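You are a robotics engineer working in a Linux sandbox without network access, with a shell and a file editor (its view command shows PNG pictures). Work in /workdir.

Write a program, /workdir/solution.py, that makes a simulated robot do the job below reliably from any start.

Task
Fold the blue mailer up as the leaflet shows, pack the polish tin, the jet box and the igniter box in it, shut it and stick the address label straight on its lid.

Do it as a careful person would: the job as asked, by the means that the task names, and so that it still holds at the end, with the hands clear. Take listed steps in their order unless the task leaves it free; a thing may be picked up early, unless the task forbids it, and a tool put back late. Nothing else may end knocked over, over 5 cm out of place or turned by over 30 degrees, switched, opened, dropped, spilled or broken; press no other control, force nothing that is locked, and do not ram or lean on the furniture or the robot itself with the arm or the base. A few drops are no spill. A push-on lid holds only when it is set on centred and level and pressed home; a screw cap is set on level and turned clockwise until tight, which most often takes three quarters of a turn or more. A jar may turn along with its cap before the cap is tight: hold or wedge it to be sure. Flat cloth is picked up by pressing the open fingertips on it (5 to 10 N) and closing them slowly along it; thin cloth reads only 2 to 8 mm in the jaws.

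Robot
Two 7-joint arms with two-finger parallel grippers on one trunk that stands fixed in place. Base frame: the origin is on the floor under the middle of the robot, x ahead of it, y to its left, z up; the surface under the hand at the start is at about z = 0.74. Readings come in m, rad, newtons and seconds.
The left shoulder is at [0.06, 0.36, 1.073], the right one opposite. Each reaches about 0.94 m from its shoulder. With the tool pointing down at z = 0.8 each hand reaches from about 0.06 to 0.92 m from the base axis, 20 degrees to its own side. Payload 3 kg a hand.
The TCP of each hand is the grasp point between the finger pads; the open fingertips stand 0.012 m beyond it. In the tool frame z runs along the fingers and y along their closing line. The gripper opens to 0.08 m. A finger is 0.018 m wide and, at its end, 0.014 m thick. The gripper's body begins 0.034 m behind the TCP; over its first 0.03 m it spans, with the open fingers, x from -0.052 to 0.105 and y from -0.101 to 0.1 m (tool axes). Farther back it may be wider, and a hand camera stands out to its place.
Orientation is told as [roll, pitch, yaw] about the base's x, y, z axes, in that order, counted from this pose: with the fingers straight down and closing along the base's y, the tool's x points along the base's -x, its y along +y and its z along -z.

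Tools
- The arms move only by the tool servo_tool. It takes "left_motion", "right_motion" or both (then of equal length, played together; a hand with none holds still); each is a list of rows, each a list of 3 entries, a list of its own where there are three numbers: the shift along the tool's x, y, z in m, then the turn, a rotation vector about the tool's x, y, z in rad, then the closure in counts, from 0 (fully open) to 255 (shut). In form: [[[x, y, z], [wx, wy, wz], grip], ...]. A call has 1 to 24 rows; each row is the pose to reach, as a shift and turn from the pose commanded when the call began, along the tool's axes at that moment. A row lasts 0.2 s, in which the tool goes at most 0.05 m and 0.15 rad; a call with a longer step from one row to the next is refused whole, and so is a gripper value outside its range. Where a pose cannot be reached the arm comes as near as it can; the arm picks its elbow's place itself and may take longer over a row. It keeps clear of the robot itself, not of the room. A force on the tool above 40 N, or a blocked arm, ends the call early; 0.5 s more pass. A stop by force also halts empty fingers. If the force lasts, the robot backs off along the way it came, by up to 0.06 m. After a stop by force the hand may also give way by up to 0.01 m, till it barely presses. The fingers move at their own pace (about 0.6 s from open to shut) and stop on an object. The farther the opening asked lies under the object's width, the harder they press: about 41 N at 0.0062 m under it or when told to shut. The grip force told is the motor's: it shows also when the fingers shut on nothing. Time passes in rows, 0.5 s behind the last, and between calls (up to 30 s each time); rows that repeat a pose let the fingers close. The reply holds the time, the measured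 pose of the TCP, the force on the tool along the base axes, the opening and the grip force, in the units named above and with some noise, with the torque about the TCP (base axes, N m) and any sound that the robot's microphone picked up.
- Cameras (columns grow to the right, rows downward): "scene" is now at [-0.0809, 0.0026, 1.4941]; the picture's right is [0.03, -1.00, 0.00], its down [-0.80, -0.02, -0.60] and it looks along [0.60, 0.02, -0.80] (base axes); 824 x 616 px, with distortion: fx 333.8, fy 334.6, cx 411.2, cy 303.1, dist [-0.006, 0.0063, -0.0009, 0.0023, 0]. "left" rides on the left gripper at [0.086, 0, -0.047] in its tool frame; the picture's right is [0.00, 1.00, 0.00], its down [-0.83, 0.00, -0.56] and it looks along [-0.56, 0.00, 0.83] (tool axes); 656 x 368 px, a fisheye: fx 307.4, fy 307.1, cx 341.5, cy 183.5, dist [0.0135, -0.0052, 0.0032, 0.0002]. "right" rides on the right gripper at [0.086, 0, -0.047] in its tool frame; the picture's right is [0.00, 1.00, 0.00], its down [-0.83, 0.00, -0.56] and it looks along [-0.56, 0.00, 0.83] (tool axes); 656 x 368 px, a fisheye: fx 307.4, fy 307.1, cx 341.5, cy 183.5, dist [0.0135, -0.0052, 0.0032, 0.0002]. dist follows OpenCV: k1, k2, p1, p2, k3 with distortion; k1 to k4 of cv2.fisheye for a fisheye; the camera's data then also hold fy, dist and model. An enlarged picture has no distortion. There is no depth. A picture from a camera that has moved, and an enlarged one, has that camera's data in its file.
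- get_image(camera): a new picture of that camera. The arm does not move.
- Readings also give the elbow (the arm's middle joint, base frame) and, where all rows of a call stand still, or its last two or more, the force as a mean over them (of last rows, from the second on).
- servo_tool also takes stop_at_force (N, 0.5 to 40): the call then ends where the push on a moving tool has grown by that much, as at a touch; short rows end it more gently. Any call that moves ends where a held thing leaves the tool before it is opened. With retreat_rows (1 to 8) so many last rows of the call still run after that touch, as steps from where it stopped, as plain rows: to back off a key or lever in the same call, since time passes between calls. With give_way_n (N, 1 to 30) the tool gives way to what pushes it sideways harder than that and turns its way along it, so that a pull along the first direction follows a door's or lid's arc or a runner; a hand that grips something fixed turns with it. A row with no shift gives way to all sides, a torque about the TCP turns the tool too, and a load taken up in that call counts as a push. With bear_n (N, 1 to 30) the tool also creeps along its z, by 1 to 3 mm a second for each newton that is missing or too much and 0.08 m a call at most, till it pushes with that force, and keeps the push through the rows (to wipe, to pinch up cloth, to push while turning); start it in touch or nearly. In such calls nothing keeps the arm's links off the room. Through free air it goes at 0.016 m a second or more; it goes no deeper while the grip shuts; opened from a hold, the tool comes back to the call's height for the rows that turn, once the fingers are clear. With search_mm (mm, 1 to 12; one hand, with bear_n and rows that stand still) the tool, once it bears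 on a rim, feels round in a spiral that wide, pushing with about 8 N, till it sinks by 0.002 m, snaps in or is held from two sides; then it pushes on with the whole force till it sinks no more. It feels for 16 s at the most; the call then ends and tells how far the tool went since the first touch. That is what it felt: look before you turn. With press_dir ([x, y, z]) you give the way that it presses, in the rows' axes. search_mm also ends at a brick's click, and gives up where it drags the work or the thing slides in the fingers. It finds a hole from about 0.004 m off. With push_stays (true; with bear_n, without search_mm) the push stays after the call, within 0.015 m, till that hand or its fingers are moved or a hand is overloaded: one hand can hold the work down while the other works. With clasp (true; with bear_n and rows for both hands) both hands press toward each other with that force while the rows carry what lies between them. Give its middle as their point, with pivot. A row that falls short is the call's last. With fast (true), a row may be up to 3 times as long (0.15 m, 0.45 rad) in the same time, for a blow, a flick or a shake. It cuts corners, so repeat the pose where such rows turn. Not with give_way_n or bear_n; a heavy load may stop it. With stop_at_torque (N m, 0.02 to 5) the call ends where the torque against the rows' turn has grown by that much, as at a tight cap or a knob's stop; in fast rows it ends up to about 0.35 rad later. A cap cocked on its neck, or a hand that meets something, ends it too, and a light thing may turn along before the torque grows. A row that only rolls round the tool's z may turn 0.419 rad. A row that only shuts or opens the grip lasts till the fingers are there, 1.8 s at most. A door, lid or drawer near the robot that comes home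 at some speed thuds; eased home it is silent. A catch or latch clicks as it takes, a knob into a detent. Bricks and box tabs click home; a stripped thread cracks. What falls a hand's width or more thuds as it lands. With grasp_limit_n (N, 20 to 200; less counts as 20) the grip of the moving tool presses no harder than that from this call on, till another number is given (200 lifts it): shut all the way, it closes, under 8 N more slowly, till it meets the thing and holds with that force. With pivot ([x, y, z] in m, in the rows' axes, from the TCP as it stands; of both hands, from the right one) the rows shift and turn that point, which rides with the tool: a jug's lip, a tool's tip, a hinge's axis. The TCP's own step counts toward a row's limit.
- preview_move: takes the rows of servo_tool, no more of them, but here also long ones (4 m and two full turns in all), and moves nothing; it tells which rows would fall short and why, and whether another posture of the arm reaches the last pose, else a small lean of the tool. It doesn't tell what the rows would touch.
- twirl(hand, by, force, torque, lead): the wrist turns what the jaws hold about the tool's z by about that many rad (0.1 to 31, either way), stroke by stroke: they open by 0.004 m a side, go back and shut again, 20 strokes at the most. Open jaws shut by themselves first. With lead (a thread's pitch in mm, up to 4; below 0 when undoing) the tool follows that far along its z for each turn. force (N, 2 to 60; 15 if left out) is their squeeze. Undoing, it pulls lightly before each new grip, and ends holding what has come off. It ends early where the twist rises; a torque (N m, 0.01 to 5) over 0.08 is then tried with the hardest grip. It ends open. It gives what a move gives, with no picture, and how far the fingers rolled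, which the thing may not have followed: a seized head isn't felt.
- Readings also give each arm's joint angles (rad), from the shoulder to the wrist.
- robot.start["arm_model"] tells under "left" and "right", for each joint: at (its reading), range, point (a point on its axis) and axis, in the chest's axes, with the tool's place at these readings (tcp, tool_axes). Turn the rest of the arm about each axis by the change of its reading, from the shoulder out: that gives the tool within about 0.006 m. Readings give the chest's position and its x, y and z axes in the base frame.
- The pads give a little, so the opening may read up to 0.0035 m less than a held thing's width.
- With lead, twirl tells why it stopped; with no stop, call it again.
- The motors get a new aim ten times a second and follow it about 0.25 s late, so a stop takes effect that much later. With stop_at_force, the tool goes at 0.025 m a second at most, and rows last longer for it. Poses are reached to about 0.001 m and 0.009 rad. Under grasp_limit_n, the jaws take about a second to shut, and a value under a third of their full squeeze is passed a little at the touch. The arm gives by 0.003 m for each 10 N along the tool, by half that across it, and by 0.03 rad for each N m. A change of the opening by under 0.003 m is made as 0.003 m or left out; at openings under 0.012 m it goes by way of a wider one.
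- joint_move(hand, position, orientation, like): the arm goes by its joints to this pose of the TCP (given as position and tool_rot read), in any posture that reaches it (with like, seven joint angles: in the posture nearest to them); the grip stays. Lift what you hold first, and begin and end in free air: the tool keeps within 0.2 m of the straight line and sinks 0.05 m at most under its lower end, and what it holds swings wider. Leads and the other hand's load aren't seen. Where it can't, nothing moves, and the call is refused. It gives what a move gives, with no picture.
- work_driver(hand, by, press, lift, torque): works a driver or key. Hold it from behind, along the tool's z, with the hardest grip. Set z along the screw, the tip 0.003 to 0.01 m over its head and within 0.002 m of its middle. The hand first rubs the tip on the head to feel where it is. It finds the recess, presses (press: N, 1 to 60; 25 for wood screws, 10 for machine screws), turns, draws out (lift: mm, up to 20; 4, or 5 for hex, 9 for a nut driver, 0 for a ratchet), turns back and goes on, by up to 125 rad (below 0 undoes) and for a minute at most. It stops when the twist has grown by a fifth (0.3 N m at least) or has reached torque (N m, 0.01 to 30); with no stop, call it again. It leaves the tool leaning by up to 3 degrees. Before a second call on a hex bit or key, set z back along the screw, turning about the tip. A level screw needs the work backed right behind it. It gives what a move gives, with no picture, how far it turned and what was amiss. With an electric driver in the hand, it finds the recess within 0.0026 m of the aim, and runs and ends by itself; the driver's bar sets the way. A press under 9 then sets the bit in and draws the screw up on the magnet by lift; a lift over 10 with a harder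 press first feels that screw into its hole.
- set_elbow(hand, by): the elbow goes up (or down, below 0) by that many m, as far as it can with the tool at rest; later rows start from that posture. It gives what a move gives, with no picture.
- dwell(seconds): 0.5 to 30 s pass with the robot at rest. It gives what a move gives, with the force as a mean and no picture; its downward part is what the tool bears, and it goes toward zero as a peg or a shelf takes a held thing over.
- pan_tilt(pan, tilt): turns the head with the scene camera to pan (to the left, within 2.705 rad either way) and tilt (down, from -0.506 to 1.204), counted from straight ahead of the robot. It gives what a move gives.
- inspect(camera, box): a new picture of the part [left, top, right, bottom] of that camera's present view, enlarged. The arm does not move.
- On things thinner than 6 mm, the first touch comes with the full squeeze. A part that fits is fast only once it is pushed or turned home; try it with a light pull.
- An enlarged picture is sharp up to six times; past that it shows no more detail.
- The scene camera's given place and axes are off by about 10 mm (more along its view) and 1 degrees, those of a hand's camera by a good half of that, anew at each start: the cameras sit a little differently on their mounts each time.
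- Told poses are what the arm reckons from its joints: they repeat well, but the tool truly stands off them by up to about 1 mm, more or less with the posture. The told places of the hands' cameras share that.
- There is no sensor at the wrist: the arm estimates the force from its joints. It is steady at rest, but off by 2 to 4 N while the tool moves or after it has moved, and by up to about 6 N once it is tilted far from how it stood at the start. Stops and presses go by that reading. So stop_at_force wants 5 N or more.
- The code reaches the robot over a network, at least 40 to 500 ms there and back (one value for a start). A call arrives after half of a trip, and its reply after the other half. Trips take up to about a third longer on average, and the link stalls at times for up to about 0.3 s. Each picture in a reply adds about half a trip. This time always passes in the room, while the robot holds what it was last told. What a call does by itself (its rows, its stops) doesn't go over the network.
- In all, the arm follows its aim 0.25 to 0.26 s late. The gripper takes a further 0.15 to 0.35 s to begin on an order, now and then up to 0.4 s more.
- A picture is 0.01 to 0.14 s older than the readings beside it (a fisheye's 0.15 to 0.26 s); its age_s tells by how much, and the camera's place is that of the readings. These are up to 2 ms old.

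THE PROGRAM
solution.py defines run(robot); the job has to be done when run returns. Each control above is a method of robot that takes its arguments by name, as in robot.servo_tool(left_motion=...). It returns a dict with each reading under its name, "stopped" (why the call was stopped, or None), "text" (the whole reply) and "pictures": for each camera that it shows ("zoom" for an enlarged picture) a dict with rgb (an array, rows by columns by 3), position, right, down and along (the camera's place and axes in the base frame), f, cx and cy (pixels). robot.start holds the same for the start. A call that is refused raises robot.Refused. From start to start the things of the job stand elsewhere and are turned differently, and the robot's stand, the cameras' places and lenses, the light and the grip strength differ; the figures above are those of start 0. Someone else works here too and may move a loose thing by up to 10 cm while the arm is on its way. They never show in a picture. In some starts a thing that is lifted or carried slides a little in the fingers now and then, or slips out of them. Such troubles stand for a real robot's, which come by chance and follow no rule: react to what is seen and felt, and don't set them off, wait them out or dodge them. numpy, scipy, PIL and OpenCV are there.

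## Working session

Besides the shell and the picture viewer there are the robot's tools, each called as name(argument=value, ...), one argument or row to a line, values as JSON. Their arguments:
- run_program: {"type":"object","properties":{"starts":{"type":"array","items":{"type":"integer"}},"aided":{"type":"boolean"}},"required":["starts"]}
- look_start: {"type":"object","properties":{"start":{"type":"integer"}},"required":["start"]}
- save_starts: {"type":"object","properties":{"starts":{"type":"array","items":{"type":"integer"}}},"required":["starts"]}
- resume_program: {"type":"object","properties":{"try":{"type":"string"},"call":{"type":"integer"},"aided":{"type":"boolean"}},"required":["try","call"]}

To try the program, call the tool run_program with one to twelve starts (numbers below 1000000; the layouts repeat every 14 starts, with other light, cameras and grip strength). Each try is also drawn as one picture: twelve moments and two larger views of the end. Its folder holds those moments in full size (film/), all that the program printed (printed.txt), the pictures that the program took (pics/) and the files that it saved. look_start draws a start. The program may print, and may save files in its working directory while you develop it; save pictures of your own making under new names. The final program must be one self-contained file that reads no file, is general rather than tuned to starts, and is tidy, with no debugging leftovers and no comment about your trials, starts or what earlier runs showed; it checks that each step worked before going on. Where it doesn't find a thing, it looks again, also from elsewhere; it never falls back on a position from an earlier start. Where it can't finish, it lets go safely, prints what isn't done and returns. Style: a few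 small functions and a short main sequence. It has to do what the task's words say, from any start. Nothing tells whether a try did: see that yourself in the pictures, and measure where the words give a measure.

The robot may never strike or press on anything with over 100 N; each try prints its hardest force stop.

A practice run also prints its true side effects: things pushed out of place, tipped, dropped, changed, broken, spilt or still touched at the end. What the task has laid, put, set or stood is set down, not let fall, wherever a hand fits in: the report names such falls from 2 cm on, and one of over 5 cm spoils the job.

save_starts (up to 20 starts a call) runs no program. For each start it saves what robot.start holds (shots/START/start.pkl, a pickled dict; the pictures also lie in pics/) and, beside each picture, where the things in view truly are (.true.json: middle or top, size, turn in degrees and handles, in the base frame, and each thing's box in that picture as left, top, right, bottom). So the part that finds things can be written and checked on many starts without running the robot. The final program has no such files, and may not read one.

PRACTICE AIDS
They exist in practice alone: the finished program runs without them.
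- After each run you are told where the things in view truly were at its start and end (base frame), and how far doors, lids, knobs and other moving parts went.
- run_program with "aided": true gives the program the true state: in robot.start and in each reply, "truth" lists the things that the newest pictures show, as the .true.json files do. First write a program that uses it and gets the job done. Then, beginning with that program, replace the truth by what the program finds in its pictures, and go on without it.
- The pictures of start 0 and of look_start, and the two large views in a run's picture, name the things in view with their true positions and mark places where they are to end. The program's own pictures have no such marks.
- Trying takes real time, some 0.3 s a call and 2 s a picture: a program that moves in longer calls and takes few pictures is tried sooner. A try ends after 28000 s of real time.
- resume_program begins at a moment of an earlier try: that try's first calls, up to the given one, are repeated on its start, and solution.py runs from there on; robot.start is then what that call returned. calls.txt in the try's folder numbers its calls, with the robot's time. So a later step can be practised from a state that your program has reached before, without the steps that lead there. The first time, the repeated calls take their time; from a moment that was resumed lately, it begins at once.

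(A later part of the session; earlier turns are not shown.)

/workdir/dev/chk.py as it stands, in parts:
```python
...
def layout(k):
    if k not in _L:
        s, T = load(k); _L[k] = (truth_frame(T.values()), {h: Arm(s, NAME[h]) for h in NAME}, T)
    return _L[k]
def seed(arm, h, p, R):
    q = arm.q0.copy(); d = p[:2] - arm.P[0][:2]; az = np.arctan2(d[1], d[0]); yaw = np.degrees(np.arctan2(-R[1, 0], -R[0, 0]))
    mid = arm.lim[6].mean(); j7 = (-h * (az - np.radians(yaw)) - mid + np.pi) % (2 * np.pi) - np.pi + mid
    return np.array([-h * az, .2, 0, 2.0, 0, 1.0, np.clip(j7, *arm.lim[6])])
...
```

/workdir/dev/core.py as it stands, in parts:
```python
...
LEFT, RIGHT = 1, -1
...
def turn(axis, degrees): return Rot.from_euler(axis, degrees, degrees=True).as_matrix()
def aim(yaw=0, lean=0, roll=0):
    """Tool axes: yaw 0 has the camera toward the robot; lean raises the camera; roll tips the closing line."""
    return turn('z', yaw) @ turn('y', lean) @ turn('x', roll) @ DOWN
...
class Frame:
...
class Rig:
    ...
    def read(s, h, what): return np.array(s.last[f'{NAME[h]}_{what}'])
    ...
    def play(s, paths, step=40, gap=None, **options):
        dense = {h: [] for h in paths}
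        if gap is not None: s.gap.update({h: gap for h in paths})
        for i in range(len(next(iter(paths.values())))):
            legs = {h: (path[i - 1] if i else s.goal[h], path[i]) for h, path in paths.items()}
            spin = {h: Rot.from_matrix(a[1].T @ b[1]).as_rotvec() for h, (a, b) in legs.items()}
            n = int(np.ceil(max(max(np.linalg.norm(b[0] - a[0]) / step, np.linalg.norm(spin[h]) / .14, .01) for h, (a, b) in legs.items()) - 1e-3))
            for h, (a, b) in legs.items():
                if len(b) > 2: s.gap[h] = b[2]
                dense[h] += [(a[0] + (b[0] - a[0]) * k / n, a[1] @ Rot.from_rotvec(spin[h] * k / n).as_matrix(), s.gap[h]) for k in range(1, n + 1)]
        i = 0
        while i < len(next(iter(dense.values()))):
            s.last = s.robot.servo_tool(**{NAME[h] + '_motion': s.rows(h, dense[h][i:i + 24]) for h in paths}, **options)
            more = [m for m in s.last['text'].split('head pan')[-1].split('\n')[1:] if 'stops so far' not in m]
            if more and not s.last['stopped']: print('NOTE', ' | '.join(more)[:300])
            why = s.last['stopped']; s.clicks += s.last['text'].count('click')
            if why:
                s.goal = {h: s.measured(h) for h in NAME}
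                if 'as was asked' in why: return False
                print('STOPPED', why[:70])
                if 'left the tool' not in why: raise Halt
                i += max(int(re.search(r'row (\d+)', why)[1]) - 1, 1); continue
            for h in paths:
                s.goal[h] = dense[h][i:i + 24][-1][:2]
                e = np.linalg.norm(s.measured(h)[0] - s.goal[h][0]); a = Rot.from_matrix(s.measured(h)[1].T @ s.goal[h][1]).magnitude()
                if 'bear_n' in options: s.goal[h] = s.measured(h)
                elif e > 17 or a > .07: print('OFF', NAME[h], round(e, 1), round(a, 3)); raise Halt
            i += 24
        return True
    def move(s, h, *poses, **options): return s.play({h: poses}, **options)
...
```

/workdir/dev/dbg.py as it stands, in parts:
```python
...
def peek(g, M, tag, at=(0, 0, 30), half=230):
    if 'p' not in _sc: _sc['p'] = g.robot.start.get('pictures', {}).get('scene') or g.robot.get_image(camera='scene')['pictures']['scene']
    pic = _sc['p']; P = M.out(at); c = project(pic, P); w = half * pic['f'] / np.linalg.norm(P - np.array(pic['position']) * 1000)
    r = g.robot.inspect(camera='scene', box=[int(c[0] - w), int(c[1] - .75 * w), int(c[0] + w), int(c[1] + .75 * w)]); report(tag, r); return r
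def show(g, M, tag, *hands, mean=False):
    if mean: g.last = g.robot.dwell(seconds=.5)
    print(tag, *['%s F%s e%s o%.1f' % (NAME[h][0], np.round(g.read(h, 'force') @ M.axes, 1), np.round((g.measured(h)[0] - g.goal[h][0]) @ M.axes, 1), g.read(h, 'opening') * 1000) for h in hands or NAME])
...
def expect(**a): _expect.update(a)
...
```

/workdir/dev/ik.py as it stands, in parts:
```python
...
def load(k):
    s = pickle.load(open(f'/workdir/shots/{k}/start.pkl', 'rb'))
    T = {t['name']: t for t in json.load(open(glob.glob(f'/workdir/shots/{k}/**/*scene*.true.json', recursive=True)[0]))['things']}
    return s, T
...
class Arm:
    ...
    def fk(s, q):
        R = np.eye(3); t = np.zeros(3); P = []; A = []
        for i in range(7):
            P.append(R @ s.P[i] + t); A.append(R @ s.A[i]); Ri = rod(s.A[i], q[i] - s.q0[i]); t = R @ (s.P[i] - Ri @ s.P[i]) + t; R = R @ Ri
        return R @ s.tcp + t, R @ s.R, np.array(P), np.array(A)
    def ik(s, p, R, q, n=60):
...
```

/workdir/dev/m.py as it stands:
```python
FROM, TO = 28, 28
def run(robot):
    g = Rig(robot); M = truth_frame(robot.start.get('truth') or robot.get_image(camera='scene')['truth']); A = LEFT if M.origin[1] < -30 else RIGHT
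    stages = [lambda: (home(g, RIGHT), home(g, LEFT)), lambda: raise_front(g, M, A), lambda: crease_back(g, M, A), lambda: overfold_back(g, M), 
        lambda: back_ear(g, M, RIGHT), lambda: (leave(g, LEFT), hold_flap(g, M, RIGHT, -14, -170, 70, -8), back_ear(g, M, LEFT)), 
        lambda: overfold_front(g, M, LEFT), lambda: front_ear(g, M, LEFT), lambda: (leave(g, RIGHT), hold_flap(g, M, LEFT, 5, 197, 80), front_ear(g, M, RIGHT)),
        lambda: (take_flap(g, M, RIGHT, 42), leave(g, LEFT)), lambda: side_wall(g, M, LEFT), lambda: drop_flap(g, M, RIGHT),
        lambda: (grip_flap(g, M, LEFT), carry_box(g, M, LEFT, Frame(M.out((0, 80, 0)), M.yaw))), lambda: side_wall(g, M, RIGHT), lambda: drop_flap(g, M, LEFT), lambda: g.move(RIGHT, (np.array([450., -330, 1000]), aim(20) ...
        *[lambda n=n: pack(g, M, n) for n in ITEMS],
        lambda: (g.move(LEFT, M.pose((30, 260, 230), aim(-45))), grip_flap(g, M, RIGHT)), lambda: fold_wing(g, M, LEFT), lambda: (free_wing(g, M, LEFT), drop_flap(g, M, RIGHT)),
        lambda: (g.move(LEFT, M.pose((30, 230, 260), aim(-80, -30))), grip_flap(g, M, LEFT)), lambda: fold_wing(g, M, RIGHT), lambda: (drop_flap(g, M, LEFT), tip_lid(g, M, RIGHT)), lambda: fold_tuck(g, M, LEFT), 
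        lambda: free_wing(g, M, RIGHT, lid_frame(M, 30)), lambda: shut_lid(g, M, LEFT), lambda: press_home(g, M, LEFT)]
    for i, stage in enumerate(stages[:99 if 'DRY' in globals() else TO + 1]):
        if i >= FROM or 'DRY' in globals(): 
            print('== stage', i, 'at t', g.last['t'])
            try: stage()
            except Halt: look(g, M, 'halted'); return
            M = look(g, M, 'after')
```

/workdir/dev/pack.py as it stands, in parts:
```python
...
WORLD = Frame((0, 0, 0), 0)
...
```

```bash
cd /workdir && ls pics start0/pics shots/0/* | head -40; python3 - <<'E'
import json,glob
for k in (0,8,12):
  for f in glob.glob(f'/workdir/shots/{k}/**/*.true.json',recursive=True):
    d=json.load(open(f)); print(k,f.split('/')[-1],[x for x in d if x!='things'],[t for t in d['things'] if not t['name'].startswith('blue mailer ') and t['name'].split()[0] in('address','label','mailer')], sorted({t['name'] for t in d['things'] if 'label' in t['name'] or 'place' in t['name']}))
E
ls runs/00[1-4]*/pics | head -30
```

```text
shots/0/start.pkl

pics:

shots/0/pics:
000_left.json
000_left.png
000_left.true.json
000_right.json
000_right.png
000_right.true.json
000_scene.json
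000_scene.png
000_scene.true.json

start0/pics:
000_left.json
000_left.png
000_right.json
000_right.png
000_scene.json
000_scene.png
0 000_scene.true.json ['time_s'] [{'name': 'address label', 'centre': [0.516, -0.352, 0.815], 'size': [0.07, 0.095, 0.0], 'yaw': -70.0, 'tilt': 0, 'foot_top_z': [0.814, 0.816], 'box': [528, 258, 570, 289]}] ['address label']
0 000_right.true.json ['time_s'] [{'name': 'address label', 'centre': [0.516, -0.352, 0.815], 'size': [0.07, 0.095, 0.0], 'yaw': -70.0, 'tilt': 0, 'foot_top_z': [0.814, 0.816], 'box': [84, 75, 154, 157]}] ['address label']
0 000_left.true.json ['time_s'] [{'name': 'address label', 'centre': [0.516, -0.352, 0.815], 'size': [0.07, 0.095, 0.0], 'yaw': -70.0, 'tilt': 0, 'foot_top_z': [0.814, 0.816]}] ['address label']
8 000_scene.true.json ['time_s'] [{'name': 'address label', 'centre': [0.431, -0.508, 0.815], 'size': [0.07, 0.095, 0.0], 'yaw': -104.0, 'tilt': 0, 'foot_top_z': [0.814, 0.816], 'box': [556, 260, 588, 291]}, {'name': 'label feeder', 'centre': [0.465, -0.517, 0.777], 'size': [0.12, 0.118, 0.075], 'yaw': -104.0, 'tilt': 0, 'foot_top_z': [0.74, 0.815], 'box': [537, 248, 595, 298]}, {'name': 'mailer leaflet', 'centre': [0.867, -0.156, 0.873], 'size': [0.42, 0.193, 0.265], 'yaw': -93.0, 'tilt': 0, 'foot_top_z': [0.74, 1.005], 'box': [345, 115, 487, 223]}] ['address label', 'label feeder']
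8 000_right.true.json ['time_s'] [{'name': 'address label', 'centre': [0.431, -0.508, 0.815], 'size': [0.07, 0.095, 0.0], 'yaw': -104.0, 'tilt': 0, 'foot_top_z': [0.814, 0.816], 'box': [101, -133, 222, -2]}, {'name': 'label feeder', 'centre': [0.465, -0.517, 0.777], 'size': [0.12, 0.118, 0.075], 'yaw': -104.0, 'tilt': 0, 'foot_top_z': [0.74, 0.815], 'box': [80, -122, 256, 48]}, {'name': 'mailer leaflet', 'centre': [0.867, -0.156, 0.873], 'size': [0.42, 0.193, 0.265], 'yaw': -93.0, 'tilt': 0, 'foot_top_z': [0.74, 1.005], 'box': [310, 170, 613, 394]}] ['address label', 'label feeder']
8 000_left.true.json ['time_s'] [{'name': 'address label', 'centre': [0.431, -0.508, 0.815], 'size': [0.07, 0.095, 0.0], 'yaw': -104.0, 'tilt': 0, 'foot_top_z': [0.814, 0.816]}, {'name': 'label feeder', 'centre': [0.465, -0.517, 0.777], 'size': [0.12, 0.118, 0.075], 'yaw': -104.0, 'tilt': 0, 'foot_top_z': [0.74, 0.815], 'box': [-9, 30, 40, 119]}, {'name': 'mailer leaflet', 'centre': [0.867, -0.156, 0.873], 'size': [0.42, 0.193, 0.265], 'yaw': -93.0, 'tilt': 0, 'foot_top_z': [0.74, 1.005], 'box': [46, 195, 304, 395]}] ['address label', 'label feeder']
12 000_scene.true.json ['time_s'] [{'name': 'address label', 'centre': [0.494, -0.261, 0.815], 'size': [0.07, 0.095, 0.0], 'yaw': -113.0, 'tilt': 0, 'foot_top_z': [0.814, 0.816], 'box': [508, 285, 545, 322]}, {'name': 'mailer leaflet', 'centre': [0.903, 0.069, 0.873], 'size': [0.42, 0.193, 0.265], 'yaw': -82.0, 'tilt': 0, 'foot_top_z': [0.74, 1.005], 'box': [327, 130, 473, 238]}] ['address label']
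12 000_right.true.json ['time_s'] [{'name': 'address label', 'centre': [0.494, -0.261, 0.815], 'size': [0.07, 0.095, 0.0], 'yaw': -113.0, 'tilt': 0, 'foot_top_z': [0.814, 0.816], 'box': [77, -58, 157, 56]}, {'name': 'mailer leaflet', 'centre': [0.903, 0.069, 0.873], 'size': [0.42, 0.193, 0.265], 'yaw': -82.0, 'tilt': 0, 'foot_top_z': [0.74, 1.005], 'box': [221, 169, 529, 376]}] ['address label']
12 000_left.true.json ['time_s'] [{'name': 'address label', 'centre': [0.494, -0.261, 0.815], 'size': [0.07, 0.095, 0.0], 'yaw': -113.0, 'tilt': 0, 'foot_top_z': [0.814, 0.816], 'box': [-12, 99, 13, 154]}, {'name': 'mailer leaflet', 'centre': [0.903, 0.069, 0.873], 'size': [0.42, 0.193, 0.265], 'yaw': -82.0, 'tilt': 0, 'foot_top_z': [0.74, 1.005], 'box': [67, 215, 287, 402]}] ['address label']
runs/002_start8/pics:
000_left.json
000_left.png
000_right.json
000_right.png
000_scene.json
000_scene.png
001_zoom.json
001_zoom.png
002_zoom.json
002_zoom.png
003_zoom.json
003_zoom.png
004_zoom.json
004_zoom.png
005_zoom.json
005_zoom.png
006_zoom.json
006_zoom.png
007_zoom.json
007_zoom.png
008_zoom.json
008_zoom.png

runs/003_start0/pics:
000_left.json
000_left.png
000_right.json
000_right.png
000_scene.json
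```

```bash
cd /workdir && ./mont 002 'pics/*zoom.png' 3 600
```

```text
runs/002_start8 8 (1800, 1338)
```

View /workdir/runs/076_start0/film.png

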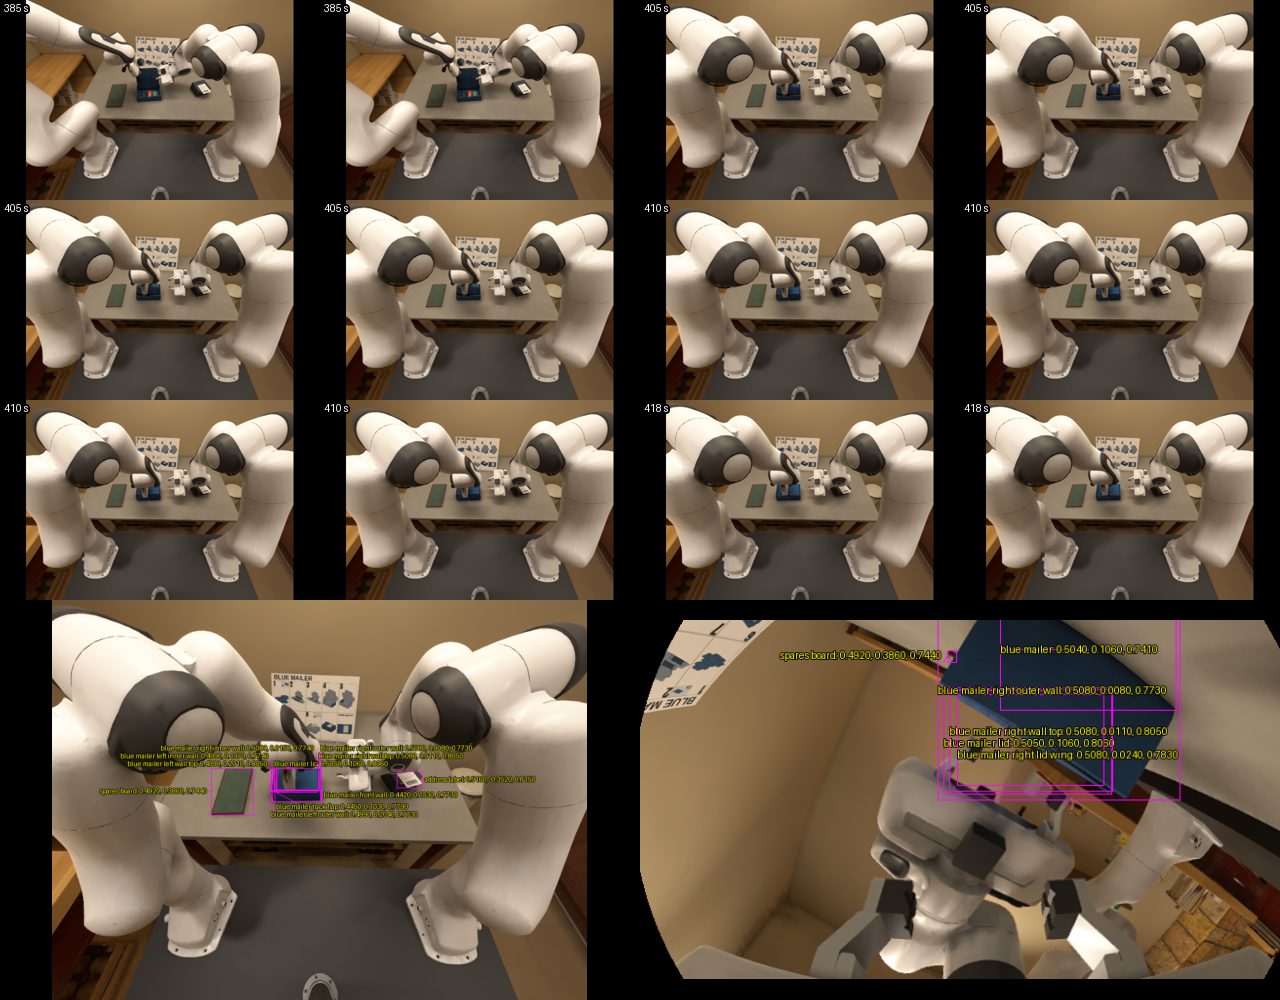

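View /workdir/a.png

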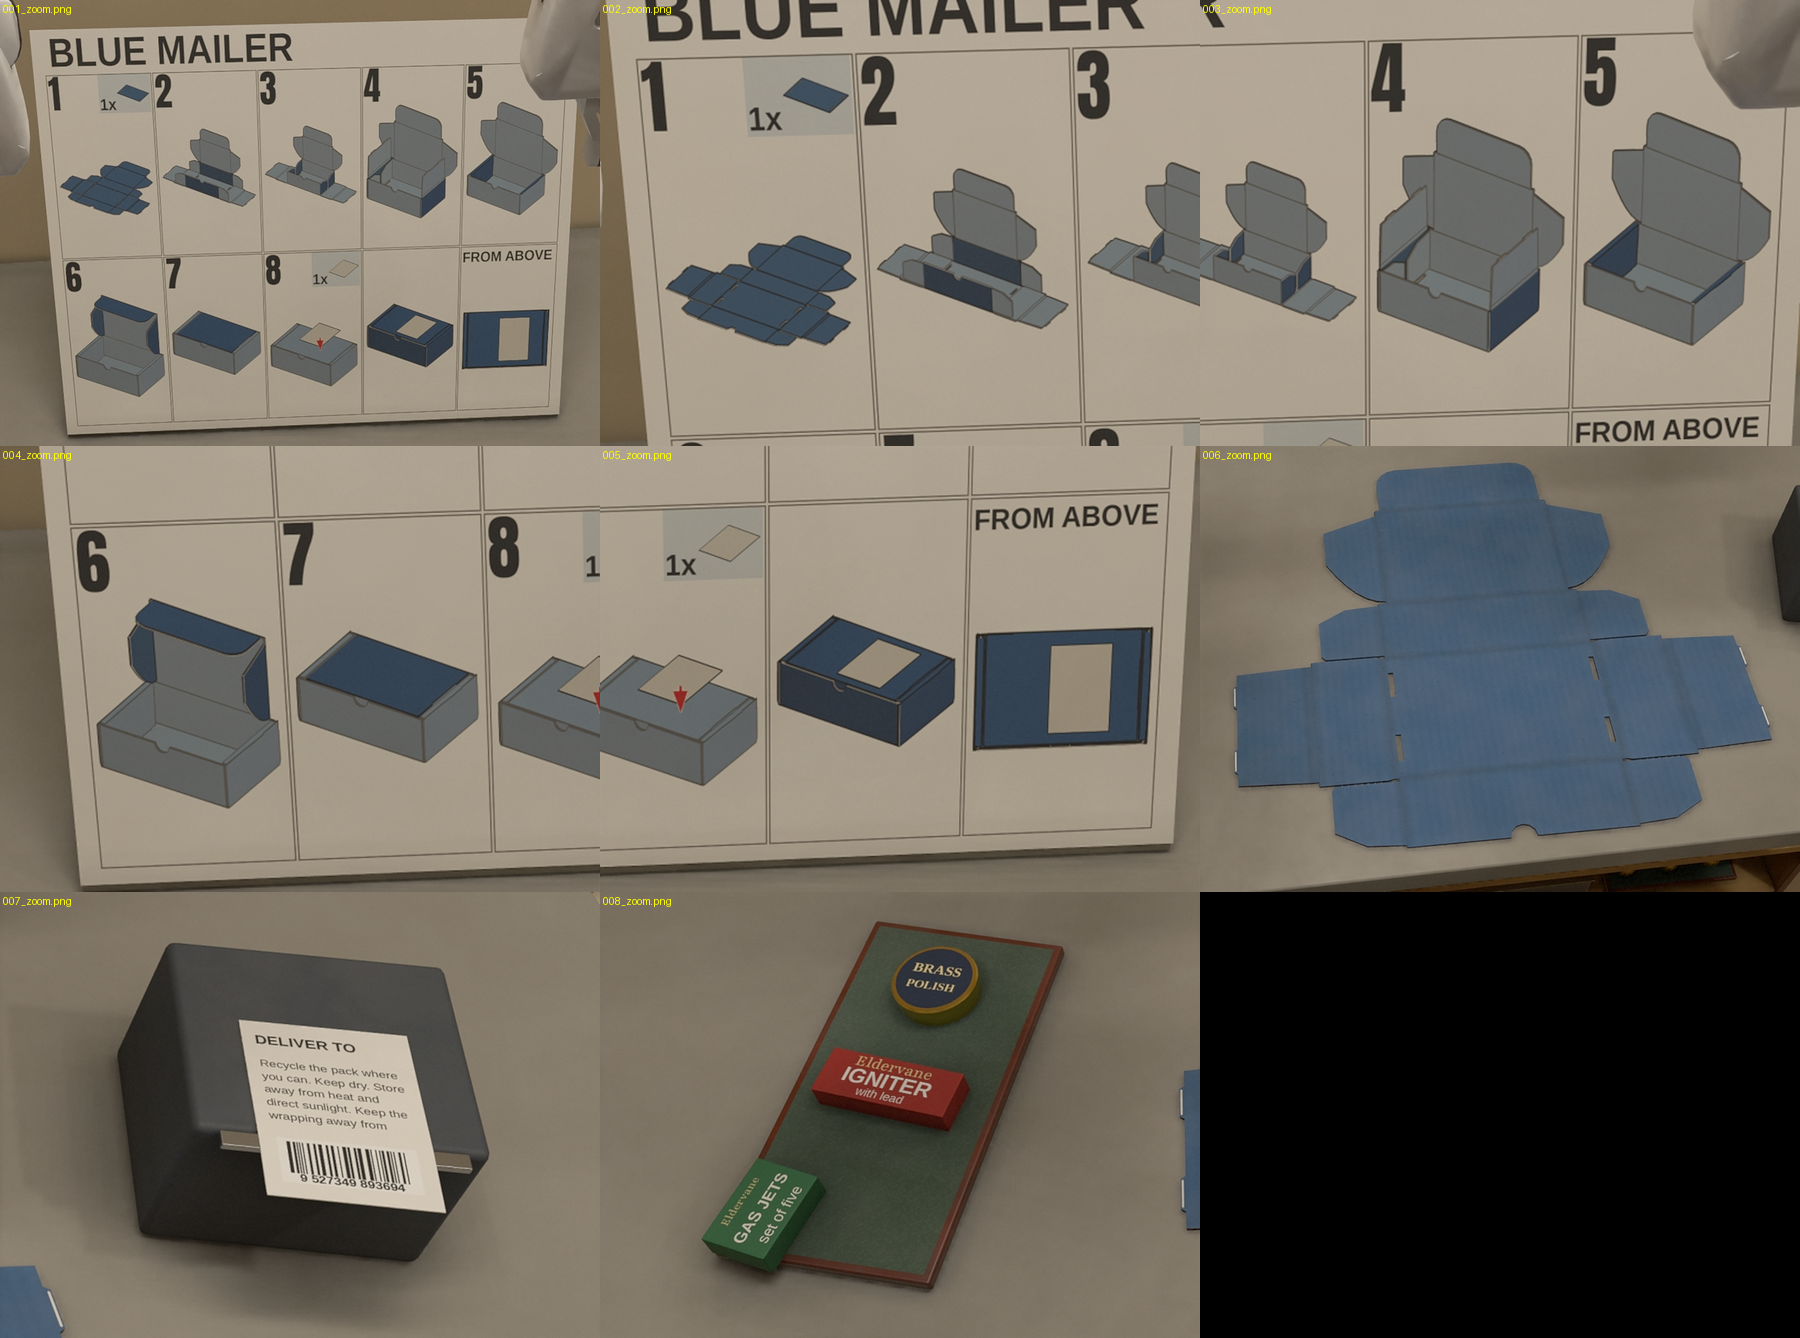

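```bash
cd /workdir && cat > /tmp/t.py <<'E'
exec(open('/workdir/dev/chk.py').read())
rng=np.random.default_rng(0)
def pose(c,yaw,beta,side):
    R=turn('z',yaw)@turn('y',-(90-beta))@aim(side*90)
    return c+turn('z',yaw)@[-45,0,0],R
def best(a,p,R):
    out=[]
    for i in range(14):
        q0=np.array([rng.uniform(-1.5,1.5),rng.uniform(-.5,1),rng.uniform(-1.5,1.5),2.4,rng.uniform(-2.5,2.5),rng.uniform(0,1.5),rng.uniform(-3,1.5)])
        q,e,m=a.ik(p/1000,R,q0,50)
        if e<1e-3: out.append((m.min(),q))
    return sorted(out,key=lambda t:-t[0])
for k in (0,4,8,12,13,1):
    M,arms,T=layout(k); a=arms[RIGHT]; t=T['address label']; c=np.array(t['centre'])*1000
    for beta in (35,50):
        for side in (1,-1):
            p,R=pose(c,t['yaw']+90,beta,side)
            q=seed(a,RIGHT,p/1000,aim(side*90+t['yaw']+90))
            for b in np.linspace(90,beta,8): pp,RR=pose(c,t['yaw']+90,b,side); q,e,m=a.ik(pp/1000,RR,q,25)
            o=best(a,p,R)
            print(k,t['yaw']+90,beta,side,'direct',round(e*1000),m.min().round(2),q.round(1),'best',*[(round(m,2),q.round(1).tolist(),(a.fk(q)[2][3]*1000).round().tolist()) for m,q in o[:1]])
E
python3 /tmp/t.py | sed 's/np.float64//g'
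```

```text
0 20.0 35 1 direct 152 -0.0 [-1.3  1.   0.8  2.9 -0.2 -0.6 -2.7] best ((0.28), [0.2, 0.2, -0.3, 2.8, 2.6, 0.8, 1.7], [205.0, -359.0, 1366.0])
0 20.0 35 -1 direct 145 -0.0 [-1.4  1.1  0.9  2.9 -0.2 -0.6  0.3] best ((0.28), [0.0, 0.2, -0.2, 2.7, 2.6, 0.8, -1.4], [204.0, -367.0, 1366.0])
0 20.0 50 1 direct 69 -0.0 [-1.   0.6  0.7  2.9 -0.2 -0.6 -2.2] best ((0.3), [1.2, -1.4, -2.0, 2.7, -2.4, 0.7, -0.8], [18.0, -684.0, 1083.0])
0 20.0 50 -1 direct 66 -0.0 [-1.1  0.7  0.8  2.9 -0.  -0.6  0.8] best ((0.38), [0.7, 0.2, -0.6, 2.7, 2.5, 0.5, -1.1], [200.0, -314.0, 1364.0])
4 -37.0 35 1 direct 0 0.66 [ 1.6  0.9 -1.1  2.4 -1.2  0.2  1. ] best ((0.69), [0.7, 0.4, -0.2, 2.3, -1.7, 0.8, 1.1], [228.0, -241.0, 1326.0])
4 -37.0 35 -1 direct 0 0.69 [ 0.6  0.4 -0.1  2.4 -1.7  0.8 -2. ] best ((0.69), [1.2, 0.6, -0.7, 2.3, -1.5, 0.5, -2.0], [188.0, -173.0, 1308.0])
4 -37.0 50 1 direct 0 0.64 [ 1.3  0.6 -1.   2.4 -1.1  0.1  0.7] best ((0.69), [0.4, 0.4, -0.0, 2.3, -1.6, 0.6, 0.9], [239.0, -285.0, 1336.0])
4 -37.0 50 -1 direct 0 0.69 [ 0.4  0.4 -0.1  2.3 -1.5  0.6 -2.3] best ((0.69), [0.2, 0.4, 0.1, 2.3, -1.6, 0.6, -2.2], [246.0, -302.0, 1335.0])
8 -14.0 35 1 direct 271 -0.0 [-1.4  0.8  0.6  3.  -0.3 -0.6 -2.3] best
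8 -14.0 35 -1 direct 260 -0.0 [-1.6  1.   0.7  3.  -0.2 -0.6  0.6] best
8 -14.0 50 1 direct 156 -0.0 [-0.9  0.5  0.4  3.  -0.1 -0.6 -1.9] best ((0.15), [-2.4, 1.3, 1.1, 2.9, -2.6, 0.7, -0.5], [-134.0, -619.0, 1118.0])
8 -14.0 50 -1 direct 154 -0.0 [-1.2  0.6  0.6  3.  -0.  -0.6  1.1] best ((0.15), [0.9, -1.0, -2.0, 2.8, -2.7, 0.6, -3.2], [-63.0, -626.0, 1217.0])
12 -23.0 35 1 direct 0 0.1 [ 2.   1.3 -1.2  2.9 -0.3 -0.5  0.4] best ((0.36), [1.3, 0.3, -0.8, 2.7, -2.1, 0.6, 1.5], [157.0, -221.0, 1353.0])
12 -23.0 35 -1 direct 78 -0.0 [ 1.3  0.8 -0.4  2.7  1.  -0.6  2.1] best ((0.32), [0.2, 0.2, 0.2, 2.7, -2.1, 0.9, -1.8], [201.0, -306.0, 1363.0])
12 -23.0 50 1 direct 0 0.09 [ 1.8  1.  -1.3  2.8 -0.7 -0.5  0.4] best ((0.42), [1.2, 0.3, -0.9, 2.6, -2.1, 0.3, 1.3], [168.0, -242.0, 1358.0])
12 -23.0 50 -1 direct 25 -0.0 [ 1.   0.5 -0.2  2.7  1.  -0.6  1.8] best ((0.49), [1.9, 1.0, -1.0, 2.5, 2.3, 0.1, 0.9], [28.0, -63.0, 1204.0])
13 14.0 35 1 direct 91 -0.0 [-1.   0.9  0.7  2.5 -0.2 -0.6 -2.3] best ((0.13), [-1.9, -1.3, 2.0, 2.4, 2.7, 1.1, -3.5], [225.0, -87.0, 1143.0])
13 14.0 35 -1 direct 87 -0.0 [-1.   1.   0.8  2.5 -0.1 -0.6  0.7] best ((0.27), [0.8, 0.6, -0.8, 2.4, 2.6, 0.8, -0.9], [267.0, -234.0, 1292.0])
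13 14.0 50 1 direct 0 0.06 [-0.8  0.7  0.6  2.5 -0.  -0.5 -2.2] best ((0.44), [-1.2, 0.9, 0.9, 2.2, -2.4, 0.2, -0.1], [220.0, -599.0, 1228.0])
13 14.0 50 -1 direct 0 0.06 [-0.9  0.7  0.8  2.5  0.2 -0.5  0.8] best ((0.59), [0.5, 0.5, -0.5, 2.2, 2.3, 0.4, -0.7], [271.0, -293.0, 1313.0])
1 -36.0 35 1 direct 0 0.01 [ 1.2  1.2 -1.   2.6  0.1 -0.6 -0.3] best ((0.59), [0.0, 0.4, 0.0, 2.4, -2.3, 0.7, 1.2], [255.0, -358.0, 1335.0])
1 -36.0 35 -1 direct 76 -0.0 [ 0.7  0.8 -0.4  2.5  0.8 -0.6  1.9] best ((0.59), [0.3, 0.4, -0.3, 2.4, -2.3, 0.6, -1.8], [255.0, -325.0, 1333.0])
1 -36.0 50 1 direct 0 0.17 [ 1.   0.8 -1.   2.6 -0.2 -0.4 -0.3] best ((0.7), [-0.1, 0.4, 0.0, 2.3, -2.1, 0.4, 1.0], [253.0, -379.0, 1336.0])
1 -36.0 50 -1 direct 0 0.02 [ 0.4  0.6 -0.2  2.5  0.9 -0.6  1.6] best ((0.73), [0.3, 0.4, -0.4, 2.3, -2.1, 0.3, -2.0], [258.0, -332.0, 1332.0])
```

```bash
cd /workdir && cat > /tmp/t.py <<'E'
exec(open('/workdir/dev/chk.py').read())
from scipy.spatial.transform import Slerp
def follow(a,q,A,B,n=10):
    S=Slerp([0,1],Rot.from_matrix([A[1],B[1]])); w=9; j6=9; E=0
    for t in np.linspace(0,1,n)[1:]:
        q,e,m=a.ik((A[0]+(B[0]-A[0])*t)/1000,S(t).as_matrix(),q,15); w=min(w,m.min()); j6=min(j6,q[5]); E=max(E,e)
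    return q,'e%d m%.2f j6 %.2f'%(E*1000,w,j6)
for gam,dl in ((45,45),(45,60),(50,75)):
  for k in (0,2,4,8,10,12,13,1):
    M,arms,T=layout(k); a=arms[RIGHT]; t=T['address label']; c=np.array(t['centre'])*1000; Y=turn('z',t['yaw']+90)
    R0=turn('y',gam-90)@aim(-90,dl)
    A=np.array([500,-330,1000.]),aim(0); q=a.ik(A[0]/1000,A[1],seed(a,RIGHT,A[0]/1000,A[1]))[0]
    B=np.array([520,-330,960.]),aim(0,0,50); q,r1=follow(a,q,A,B)
    C=c+Y@[-70,0,60],Y@R0; q,r2=follow(a,q,B,C)
    D=c+Y@[-47,0,0],Y@R0; q,r3=follow(a,q,C,D); qq=q
    E=np.array([445,0,900.]),R0; q,r4=follow(a,q,D,E)
    F=np.array([445,0,820.]),R0; q,r5=follow(a,q,E,F)
    print(gam,dl,k,r1,'|',r2,'|',r3,qq.round(1),'|',r4,'|',r5,q.round(1))
print(R0.round(2))
E
python3 /tmp/t.py | sed 's/np.float64//g'
```

```text
45 45 0 e0 m0.52 j6 0.83 | e0 m0.43 j6 1.17 | e0 m0.44 j6 1.14 [-0.2  0.4 -0.1  2.5  1.4  1.1 -0.7] | e0 m0.08 j6 0.54 | e0 m0.04 j6 0.56 [ 0.6  0.4  0.1  2.4  2.8  0.7 -0.9]
45 45 2 e0 m0.52 j6 0.83 | e0 m0.65 j6 1.21 | e0 m0.76 j6 1.33 [-0.4  0.5 -0.2  2.2  1.   1.3 -0.6] | e0 m0.08 j6 0.54 | e0 m0.04 j6 0.56 [ 0.6  0.4  0.1  2.4  2.8  0.7 -0.9]
45 45 4 e0 m0.52 j6 0.83 | e102 m0.00 j6 0.63 | e98 m0.00 j6 0.65 [ 1.1  0.5 -0.7  2.5  2.9  0.8 -0.6] | e62 m0.00 j6 0.59 | e0 m0.05 j6 0.62 [ 1.2  0.4 -0.4  2.5  2.8  0.8 -0.7]
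45 45 8 e0 m0.52 j6 0.83 | e0 m0.17 j6 1.05 | e0 m0.18 j6 1.06 [-0.5  0.3 -0.3  2.7  1.6  1.1 -0.8] | e0 m0.07 j6 0.53 | e0 m0.04 j6 0.55 [ 0.6  0.4  0.1  2.4  2.8  0.7 -0.9]
45 45 10 e0 m0.52 j6 0.83 | e0 m0.50 j6 1.19 | e0 m0.50 j6 1.19 [-0.2  0.4 -0.1  2.4  1.2  1.2 -0.7] | e0 m0.08 j6 0.54 | e0 m0.04 j6 0.56 [ 0.6  0.4  0.1  2.4  2.8  0.7 -0.9]
45 45 12 e0 m0.52 j6 0.83 | e0 m0.10 j6 0.75 | e0 m0.11 j6 0.78 [ 0.2  0.2  0.   2.8  2.7  0.9 -0.9] | e0 m0.05 j6 0.55 | e0 m0.04 j6 0.57 [ 0.7  0.4  0.   2.4  2.8  0.7 -0.8]
45 45 13 e0 m0.52 j6 0.83 | e0 m0.67 j6 1.17 | e0 m0.83 j6 1.13 [-0.2  0.6 -0.1  2.1  1.4  1.1 -0.4] | e0 m0.08 j6 0.54 | e0 m0.04 j6 0.56 [ 0.6  0.4  0.1  2.4  2.8  0.7 -0.9]
45 45 1 e0 m0.52 j6 0.83 | e0 m0.37 j6 0.71 | e0 m0.34 j6 0.72 [-0.1  0.4 -0.1  2.5  2.5  0.8 -0.7] | e0 m0.08 j6 0.54 | e0 m0.04 j6 0.56 [ 0.6  0.4  0.1  2.4  2.8  0.7 -0.9]
45 60 0 e0 m0.52 j6 0.83 | e0 m0.60 j6 1.22 | e0 m0.61 j6 1.39 [-0.3  0.5 -0.1  2.3  1.1  1.4 -0.6] | e0 m0.40 j6 0.82 | e0 m0.39 j6 0.84 [ 0.3  0.4  0.3  2.5  2.5  0.9 -0.8]
45 60 2 e0 m0.52 j6 0.83 | e0 m0.67 j6 1.24 | e0 m0.96 j6 1.60 [-0.4  0.7 -0.2  2.   0.9  1.6 -0.6] | e0 m0.41 j6 0.82 | e0 m0.40 j6 0.83 [ 0.3  0.4  0.3  2.5  2.5  0.9 -0.8]
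45 60 4 e0 m0.52 j6 0.83 | e0 m0.03 j6 0.89 | e0 m0.03 j6 0.91 [ 0.1  0.4  0.1  2.5  2.8  1.  -0.8] | e0 m0.11 j6 0.83 | e0 m0.39 j6 0.84 [ 0.3  0.4  0.2  2.5  2.5  0.9 -0.8]
45 60 8 e0 m0.52 j6 0.83 | e0 m0.32 j6 1.20 | e0 m0.33 j6 1.35 [-0.6  0.4 -0.3  2.6  1.3  1.4 -0.7] | e0 m0.18 j6 0.81 | e0 m0.40 j6 0.83 [ 0.3  0.5  0.3  2.5  2.5  0.9 -0.8]
45 60 10 e0 m0.52 j6 0.83 | e0 m0.65 j6 1.22 | e0 m0.68 j6 1.44 [-0.2  0.5 -0.1  2.3  1.   1.4 -0.6] | e0 m0.42 j6 0.83 | e0 m0.39 j6 0.84 [ 0.3  0.4  0.3  2.5  2.5  0.9 -0.8]
45 60 12 e0 m0.52 j6 0.83 | e0 m0.11 j6 1.03 | e0 m0.13 j6 1.07 [ 0.   0.3  0.   2.8  2.4  1.2 -0.8] | e0 m0.25 j6 0.83 | e0 m0.39 j6 0.84 [ 0.3  0.4  0.2  2.5  2.5  0.9 -0.8]
45 60 13 e0 m0.52 j6 0.83 | e0 m0.69 j6 1.22 | e0 m1.01 j6 1.42 [-0.3  0.7 -0.1  1.9  1.2  1.4 -0.4] | e0 m0.43 j6 0.82 | e0 m0.40 j6 0.84 [ 0.3  0.4  0.3  2.5  2.5  0.9 -0.8]
45 60 1 e0 m0.52 j6 0.83 | e0 m0.46 j6 1.02 | e0 m0.47 j6 1.03 [-0.3  0.5 -0.   2.5  2.2  1.1 -0.6] | e0 m0.40 j6 0.82 | e0 m0.40 j6 0.83 [ 0.3  0.4  0.3  2.5  2.5  0.9 -0.8]
50 75 0 e0 m0.52 j6 0.83 | e0 m0.66 j6 1.25 | e0 m0.80 j6 1.63 [-0.3  0.7 -0.1  2.1  1.   1.6 -0.5] | e0 m0.49 j6 1.09 | e0 m0.54 j6 1.10 [ 0.2  0.5  0.3  2.4  2.1  1.1 -0.6]
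50 75 2 e0 m0.52 j6 0.83 | e0 m0.69 j6 1.27 | e0 m0.90 j6 1.85 [-0.4  0.8 -0.2  1.8  0.7  1.9 -0.5] | e0 m0.50 j6 1.08 | e0 m0.54 j6 1.09 [ 0.2  0.5  0.3  2.4  2.1  1.1 -0.6]
50 75 4 e0 m0.52 j6 0.83 | e0 m0.36 j6 1.14 | e0 m0.37 j6 1.18 [-0.1  0.5  0.2  2.5  2.4  1.2 -0.7] | e0 m0.47 j6 1.08 | e0 m0.54 j6 1.08 [ 0.1  0.6  0.3  2.4  2.1  1.1 -0.6]
50 75 8 e0 m0.52 j6 0.83 | e0 m0.49 j6 1.24 | e0 m0.51 j6 1.58 [-0.6  0.6 -0.3  2.4  1.1  1.6 -0.6] | e0 m0.30 j6 1.07 | e0 m0.54 j6 1.08 [ 0.1  0.6  0.3  2.4  2.1  1.1 -0.6]
50 75 10 e0 m0.52 j6 0.83 | e0 m0.67 j6 1.25 | e0 m0.88 j6 1.68 [-0.2  0.7 -0.1  2.1  0.9  1.7 -0.5] | e0 m0.51 j6 1.09 | e0 m0.54 j6 1.10 [ 0.2  0.5  0.3  2.4  2.1  1.1 -0.6]
50 75 12 e0 m0.52 j6 0.83 | e0 m0.18 j6 1.19 | e0 m0.20 j6 1.33 [-0.1  0.4 -0.   2.7  2.   1.4 -0.7] | e0 m0.33 j6 1.09 | e0 m0.54 j6 1.10 [ 0.2  0.5  0.3  2.4  2.1  1.1 -0.6]
50 75 13 e0 m0.52 j6 0.83 | e0 m0.71 j6 1.26 | e0 m0.84 j6 1.70 [-0.3  0.9 -0.1  1.7  1.1  1.7 -0.2] | e0 m0.53 j6 1.09 | e0 m0.54 j6 1.09 [ 0.2  0.5  0.3  2.4  2.1  1.1 -0.6]
50 75 1 e0 m0.52 j6 0.83 | e0 m0.53 j6 1.21 | e0 m0.54 j6 1.31 [-0.4  0.6 -0.   2.4  1.9  1.3 -0.5] | e0 m0.45 j6 1.07 | e0 m0.54 j6 1.08 [ 0.1  0.6  0.3  2.4  2.1  1.1 -0.6]
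[[-0.62  0.77  0.17]
 [ 0.26  0.    0.97]
 [ 0.74  0.64 -0.2 ]]
```

```bash
cd /workdir && cat > dev/label.py <<'E'
def pinch_axes(slope=52): return turn('y', slope - 90) @ aim(-90, 68)
def label_seen(g):
    t = [t for t in g.robot.get_image(camera='scene')['truth'] if t['name'] == 'address label'][0]
    return Frame(np.array(t['centre']) * 1000, t['yaw'] + 90)
def spy(g, L, tag, at=(0, 0, 0)):
    r = peek(g, L, tag, at, 110)
    print('   ', [(t['centre'], t['size'], t['yaw'] + 90, t['tilt'], t['foot_top_z']) for t in r['truth'] if 'label' in t['name']]); g.robot.get_image(camera='right')
def take_label(g, L):
    h, R = RIGHT, pinch_axes(); expect(**{'address label': None})
    at = lambda u, z, gap, v=-10: (*L.pose((u, v, z), R, (0, -gap / 2, 2)), gap)
    g.move(h, WORLD.pose((520, -330, 950), aim(0, 0, 50)), at(-90, 70, 36), at(-80, 0, 36), at(-62, -12, 36), at(-45, -12, 36), gap=36); spy(g, L, 'under')
    g.move(h, at(-45, 0, 36), at(-42, 14, 36), step=4); spy(g, L, 'raised')
    g.move(h, *[at(-42, 14, gap) for gap in (30, 24, 18, 12, 6, 0, 0, 0, 0)]); show(g, L, 'pinched', h); spy(g, L, 'pinched')
    g.move(h, at(-36, 28, 0), at(-28, 45, 0), step=5); show(g, L, 'peeling', h); spy(g, L, 'peeling')
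    g.move(h, at(-22, 70, 0), at(-22, 110, 0), step=5); show(g, L, 'off', h); spy(g, L, 'off', (0, 0, 60))
E
sed -i 's/lambda: press_home(g, M, LEFT)\]/lambda: press_home(g, M, LEFT),\n        lambda: (g.move(LEFT, M.pose((0, 250, 220), aim(-45))), take_label(g, label_seen(g)))]/; s/FROM, TO = 28, 28/FROM, TO = 29, 29/' dev/m.py && ./mk dev/fold.py dev/pack.py dev/shut.py dev/label.py dev/m.py && python3 dev/dry.py 0 4 8 | grep -E "label|calls|Error"; tail -5 runs/076_start0/calls.txt
```

```text
calls, rows (192, 1431)
282 416.4 s inspect
283 417.4 s servo_tool
284 417.5 s inspect
285 417.6 s inspect
286 417.7 s inspect
```

resume_program(
  try="076_start0",
  call=283,
  aided=true,
)

```text
start 0: the program ran to its end; ended at 427 s after 7 calls; force stops 1, the hardest at 40 N; side effects: none; picture: runs/077_start0/film.png
truly, at the start (base frame, m): blue mailer middle [0.424, 0.026, 0.741], turned -85.0 degrees; polish tin middle [0.383, 0.353, 0.757], turned -48.0 degrees; blue mailer inside top [0.428, 0.027, 0.743], turned -85.0 degrees; jet box middle [0.42, 0.427, 0.757], turned 4.0 degrees; igniter box middle [0.484, 0.385, 0.757], turned -91.0 degrees; address label middle [0.516, -0.352, 0.815], turned -70.0 degrees; spares board middle [0.492, 0.386, 0.744], turned -87.0 degrees; blue mailer back wall middle [0.517, 0.034, 0.741], turned to -0.0 degrees (shut 90.0, open 0.0); blue mailer right back ear middle [0.526, -0.088, 0.741], turned to 0.0 degrees (shut 90.0, open 0.0); blue mailer right outer wall middle [0.435, -0.103, 0.741], turned to 0.0 degrees (shut 90.0, open 0.0); blue mailer right wall top middle [0.438, -0.138, 0.741], turned to 0.0 degrees (shut 90.0, open 0.0); blue mailer right lid wing middle [0.618,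 -0.069, 0.741], turned to 0.0 degrees (shut 90.0, open 0.0); blue mailer lid middle [0.608, 0.041, 0.741], turned to -0.0 degrees (shut 90.0, open 0.0); blue mailer right inner wall middle [0.44, -0.172, 0.741], turned to 0.0 degrees (shut 90.0, open 0.0); blue mailer front wall middle [0.332, 0.019, 0.741], turned to 0.0 degrees (shut 90.0, open 0.0); blue mailer right front ear middle [0.343, -0.103, 0.741], turned to -0.0 degrees (shut 90.0, open 0.0)
truly, at the end (base frame, m): blue mailer middle [0.504, 0.106, 0.741], turned -87.0 degrees; address label middle [0.516, -0.352, 0.815], turned -70.0 degrees; label feeder middle [0.549, -0.34, 0.777], turned -70.0 degrees; blue mailer left wall top middle [0.499, 0.201, 0.805], turned to 86.7 degrees (shut 90.0, open 0.0); spares board middle [0.492, 0.386, 0.744], turned -87.0 degrees; blue mailer left outer wall middle [0.499, 0.204, 0.773], turned to 89.6 degrees (shut 90.0, open 0.0); blue mailer left lid wing middle [0.5, 0.19, 0.783], turned to 95.9 degrees (shut 90.0, open 0.0); blue mailer left inner wall middle [0.499, 0.197, 0.774], turned to 92.6 degrees (shut 90.0, open 0.0); blue mailer lid middle [0.505, 0.106, 0.806], turned to 88.7 degrees (shut 90.0, open 0.0); blue mailer tuck flap middle [0.445, 0.103, 0.779], turned to 90.9 degrees (shut 90.0, open 0.0); blue mailer back wall middle [0.565, 0.109, 0.773], turned to 89.9 degrees (shut 90.0, open 0.0); blue mailer front wall middle [0.442, 0.103, 0.773], turned to 89.9 degrees (shut 90.0, open 0.0); blue mailer right lid wing middle [0.508, 0.024, 0.783], turned to 103.1 degrees (shut 90.0, open 0.0); blue mailer right wall top middle [0.508, 0.011, 0.805], turned to 90.0 degrees (shut 90.0, open 0.0); blue mailer right outer wall middle [0.508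, 0.008, 0.773], turned to 89.6 degrees (shut 90.0, open 0.0); blue mailer right inner wall middle [0.508, 0.015, 0.774], turned to 89.4 degrees (shut 90.0, open 0.0)
truly, parts that move: blue mailer back wall turns from 90 (shut) to 0 (open) degrees: -0 at the start, -0 to 90.9 on the way, 89.9 at the end; blue mailer right back ear turns from 90 (shut) to 0 (open) degrees: 0 at the start, 0 to 0 on the way, 0 at the end; blue mailer right outer wall turns from 90 (shut) to 0 (open) degrees: 0 at the start, 0 to 89.6 on the way, 89.6 at the end; blue mailer right wall top turns from 90 (shut) to 0 (open) degrees: 0 at the start, 0 to 90 on the way, 90 at the end; blue mailer right lid wing turns from 90 (shut) to 0 (open) degrees: 0 at the start, 0 to 103.1 on the way, 103.1 at the end; blue mailer lid turns from 90 (shut) to 0 (open) degrees: -0 at the start, -0 to 88.9 on the way, 88.7 at the end; blue mailer right inner wall turns from 90 (shut) to 0 (open) degrees: 0 at the start, 0 to 89.4 on the way, 89.4 at the end; blue mailer front wall turns from 90 (shut) to 0 (open) degrees: 0 at the start, 0 to 89.9 on the way, 89.9 at the end
== stage 29 at t 417.4
STOPPED stopped in row 2 (right hand): the force on the tool passed its limit 
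halted [0. 0. 1.] y0 t0 BW=89.9 FW=89.9 LFE=89.5 LIW=92.6 LLW=95.9 LOW=89.6 LWT=86.7 lid=88.7 RIW=89.4 RLW=103.1 ROW=89.6 RWT=90.0 TF=90.9
```

```bash
cd /workdir && tail -8 runs/077_start0/calls.txt; ./mont last 'film/*.png' 3 640 7,9,11
```

```text
283 417.4 s servo_tool
284 420.1 s servo_tool
285 420.2 s get_image
286 425.6 s servo_tool
287 426.7 s servo_tool
288 426.7 s get_image
289 426.8 s inspect
290 426.9 s inspect
runs/077_start0 3 (1920, 400)
```

View /workdir/a.png

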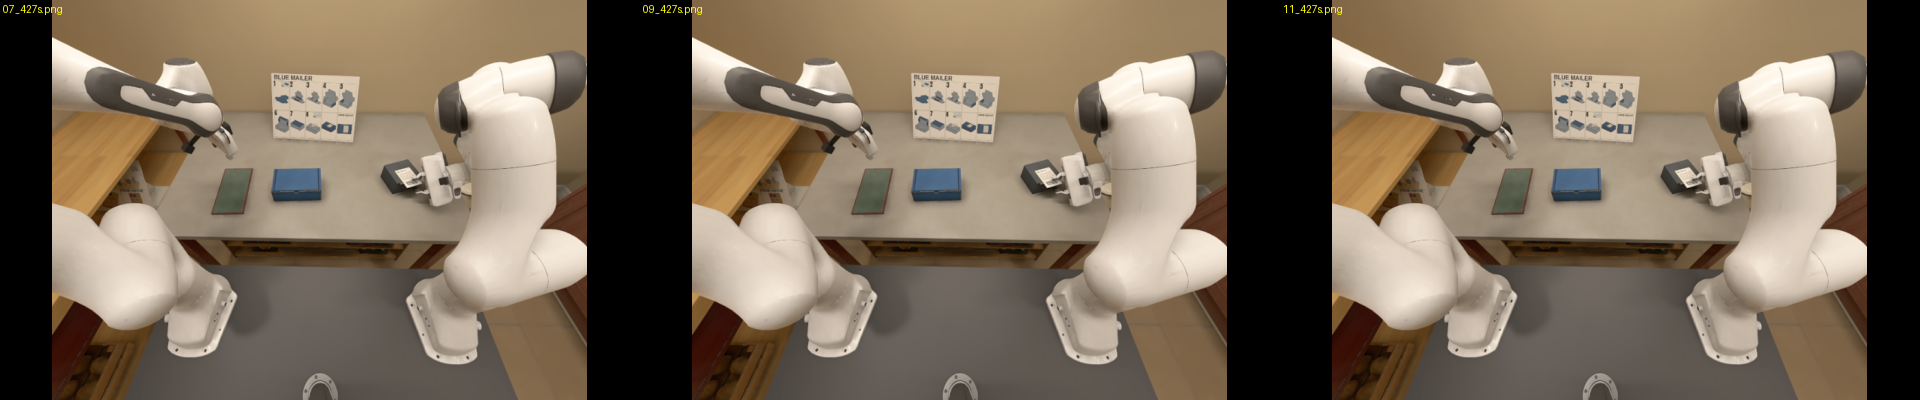

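```bash
cd /workdir && sed -i "s/print('STOPPED', why\[:70\])/print('STOPPED', why[:400], *[(NAME[h], s.goal[h][0].round(), s.read(h, 'force')) for h in paths])/" dev/core.py && ./mk dev/fold.py dev/pack.py dev/shut.py dev/label.py dev/m.py && python3 -c "
from PIL import Image
i=Image.open('runs/077_start0/film.png'); print(i.size); i.crop((0,600,1280,1000)).resize((1920,600),Image.LANCZOS).save('a.png')"; cat runs/077_start0/pics/288_scene.json | head -c 300; python3 - <<'E'
from PIL import Image
a=Image.open('/workdir/runs/077_start0/pics/288_scene.png').crop((500,200,680,335)).resize((900,675),Image.LANCZOS); b=Image.open('/workdir/runs/077_start0/film.png').crop((640,600,1280,1000)).resize((1080,675),Image.LANCZOS)
W=Image.new('RGB',(1980,675)); W.paste(a,(0,0)); W.paste(b,(900,0)); W.save('/workdir/a.png')
E
```

```text
(1280, 1000)cat: runs/077_start0/pics/288_scene.json: No such file or directory
Traceback (most recent call last):
  File "<stdin>", line 2, in <module>
FileNotFoundError: [Errno 2] No such file or directory: '/workdir/runs/077_start0/pics/288_scene.png'
```

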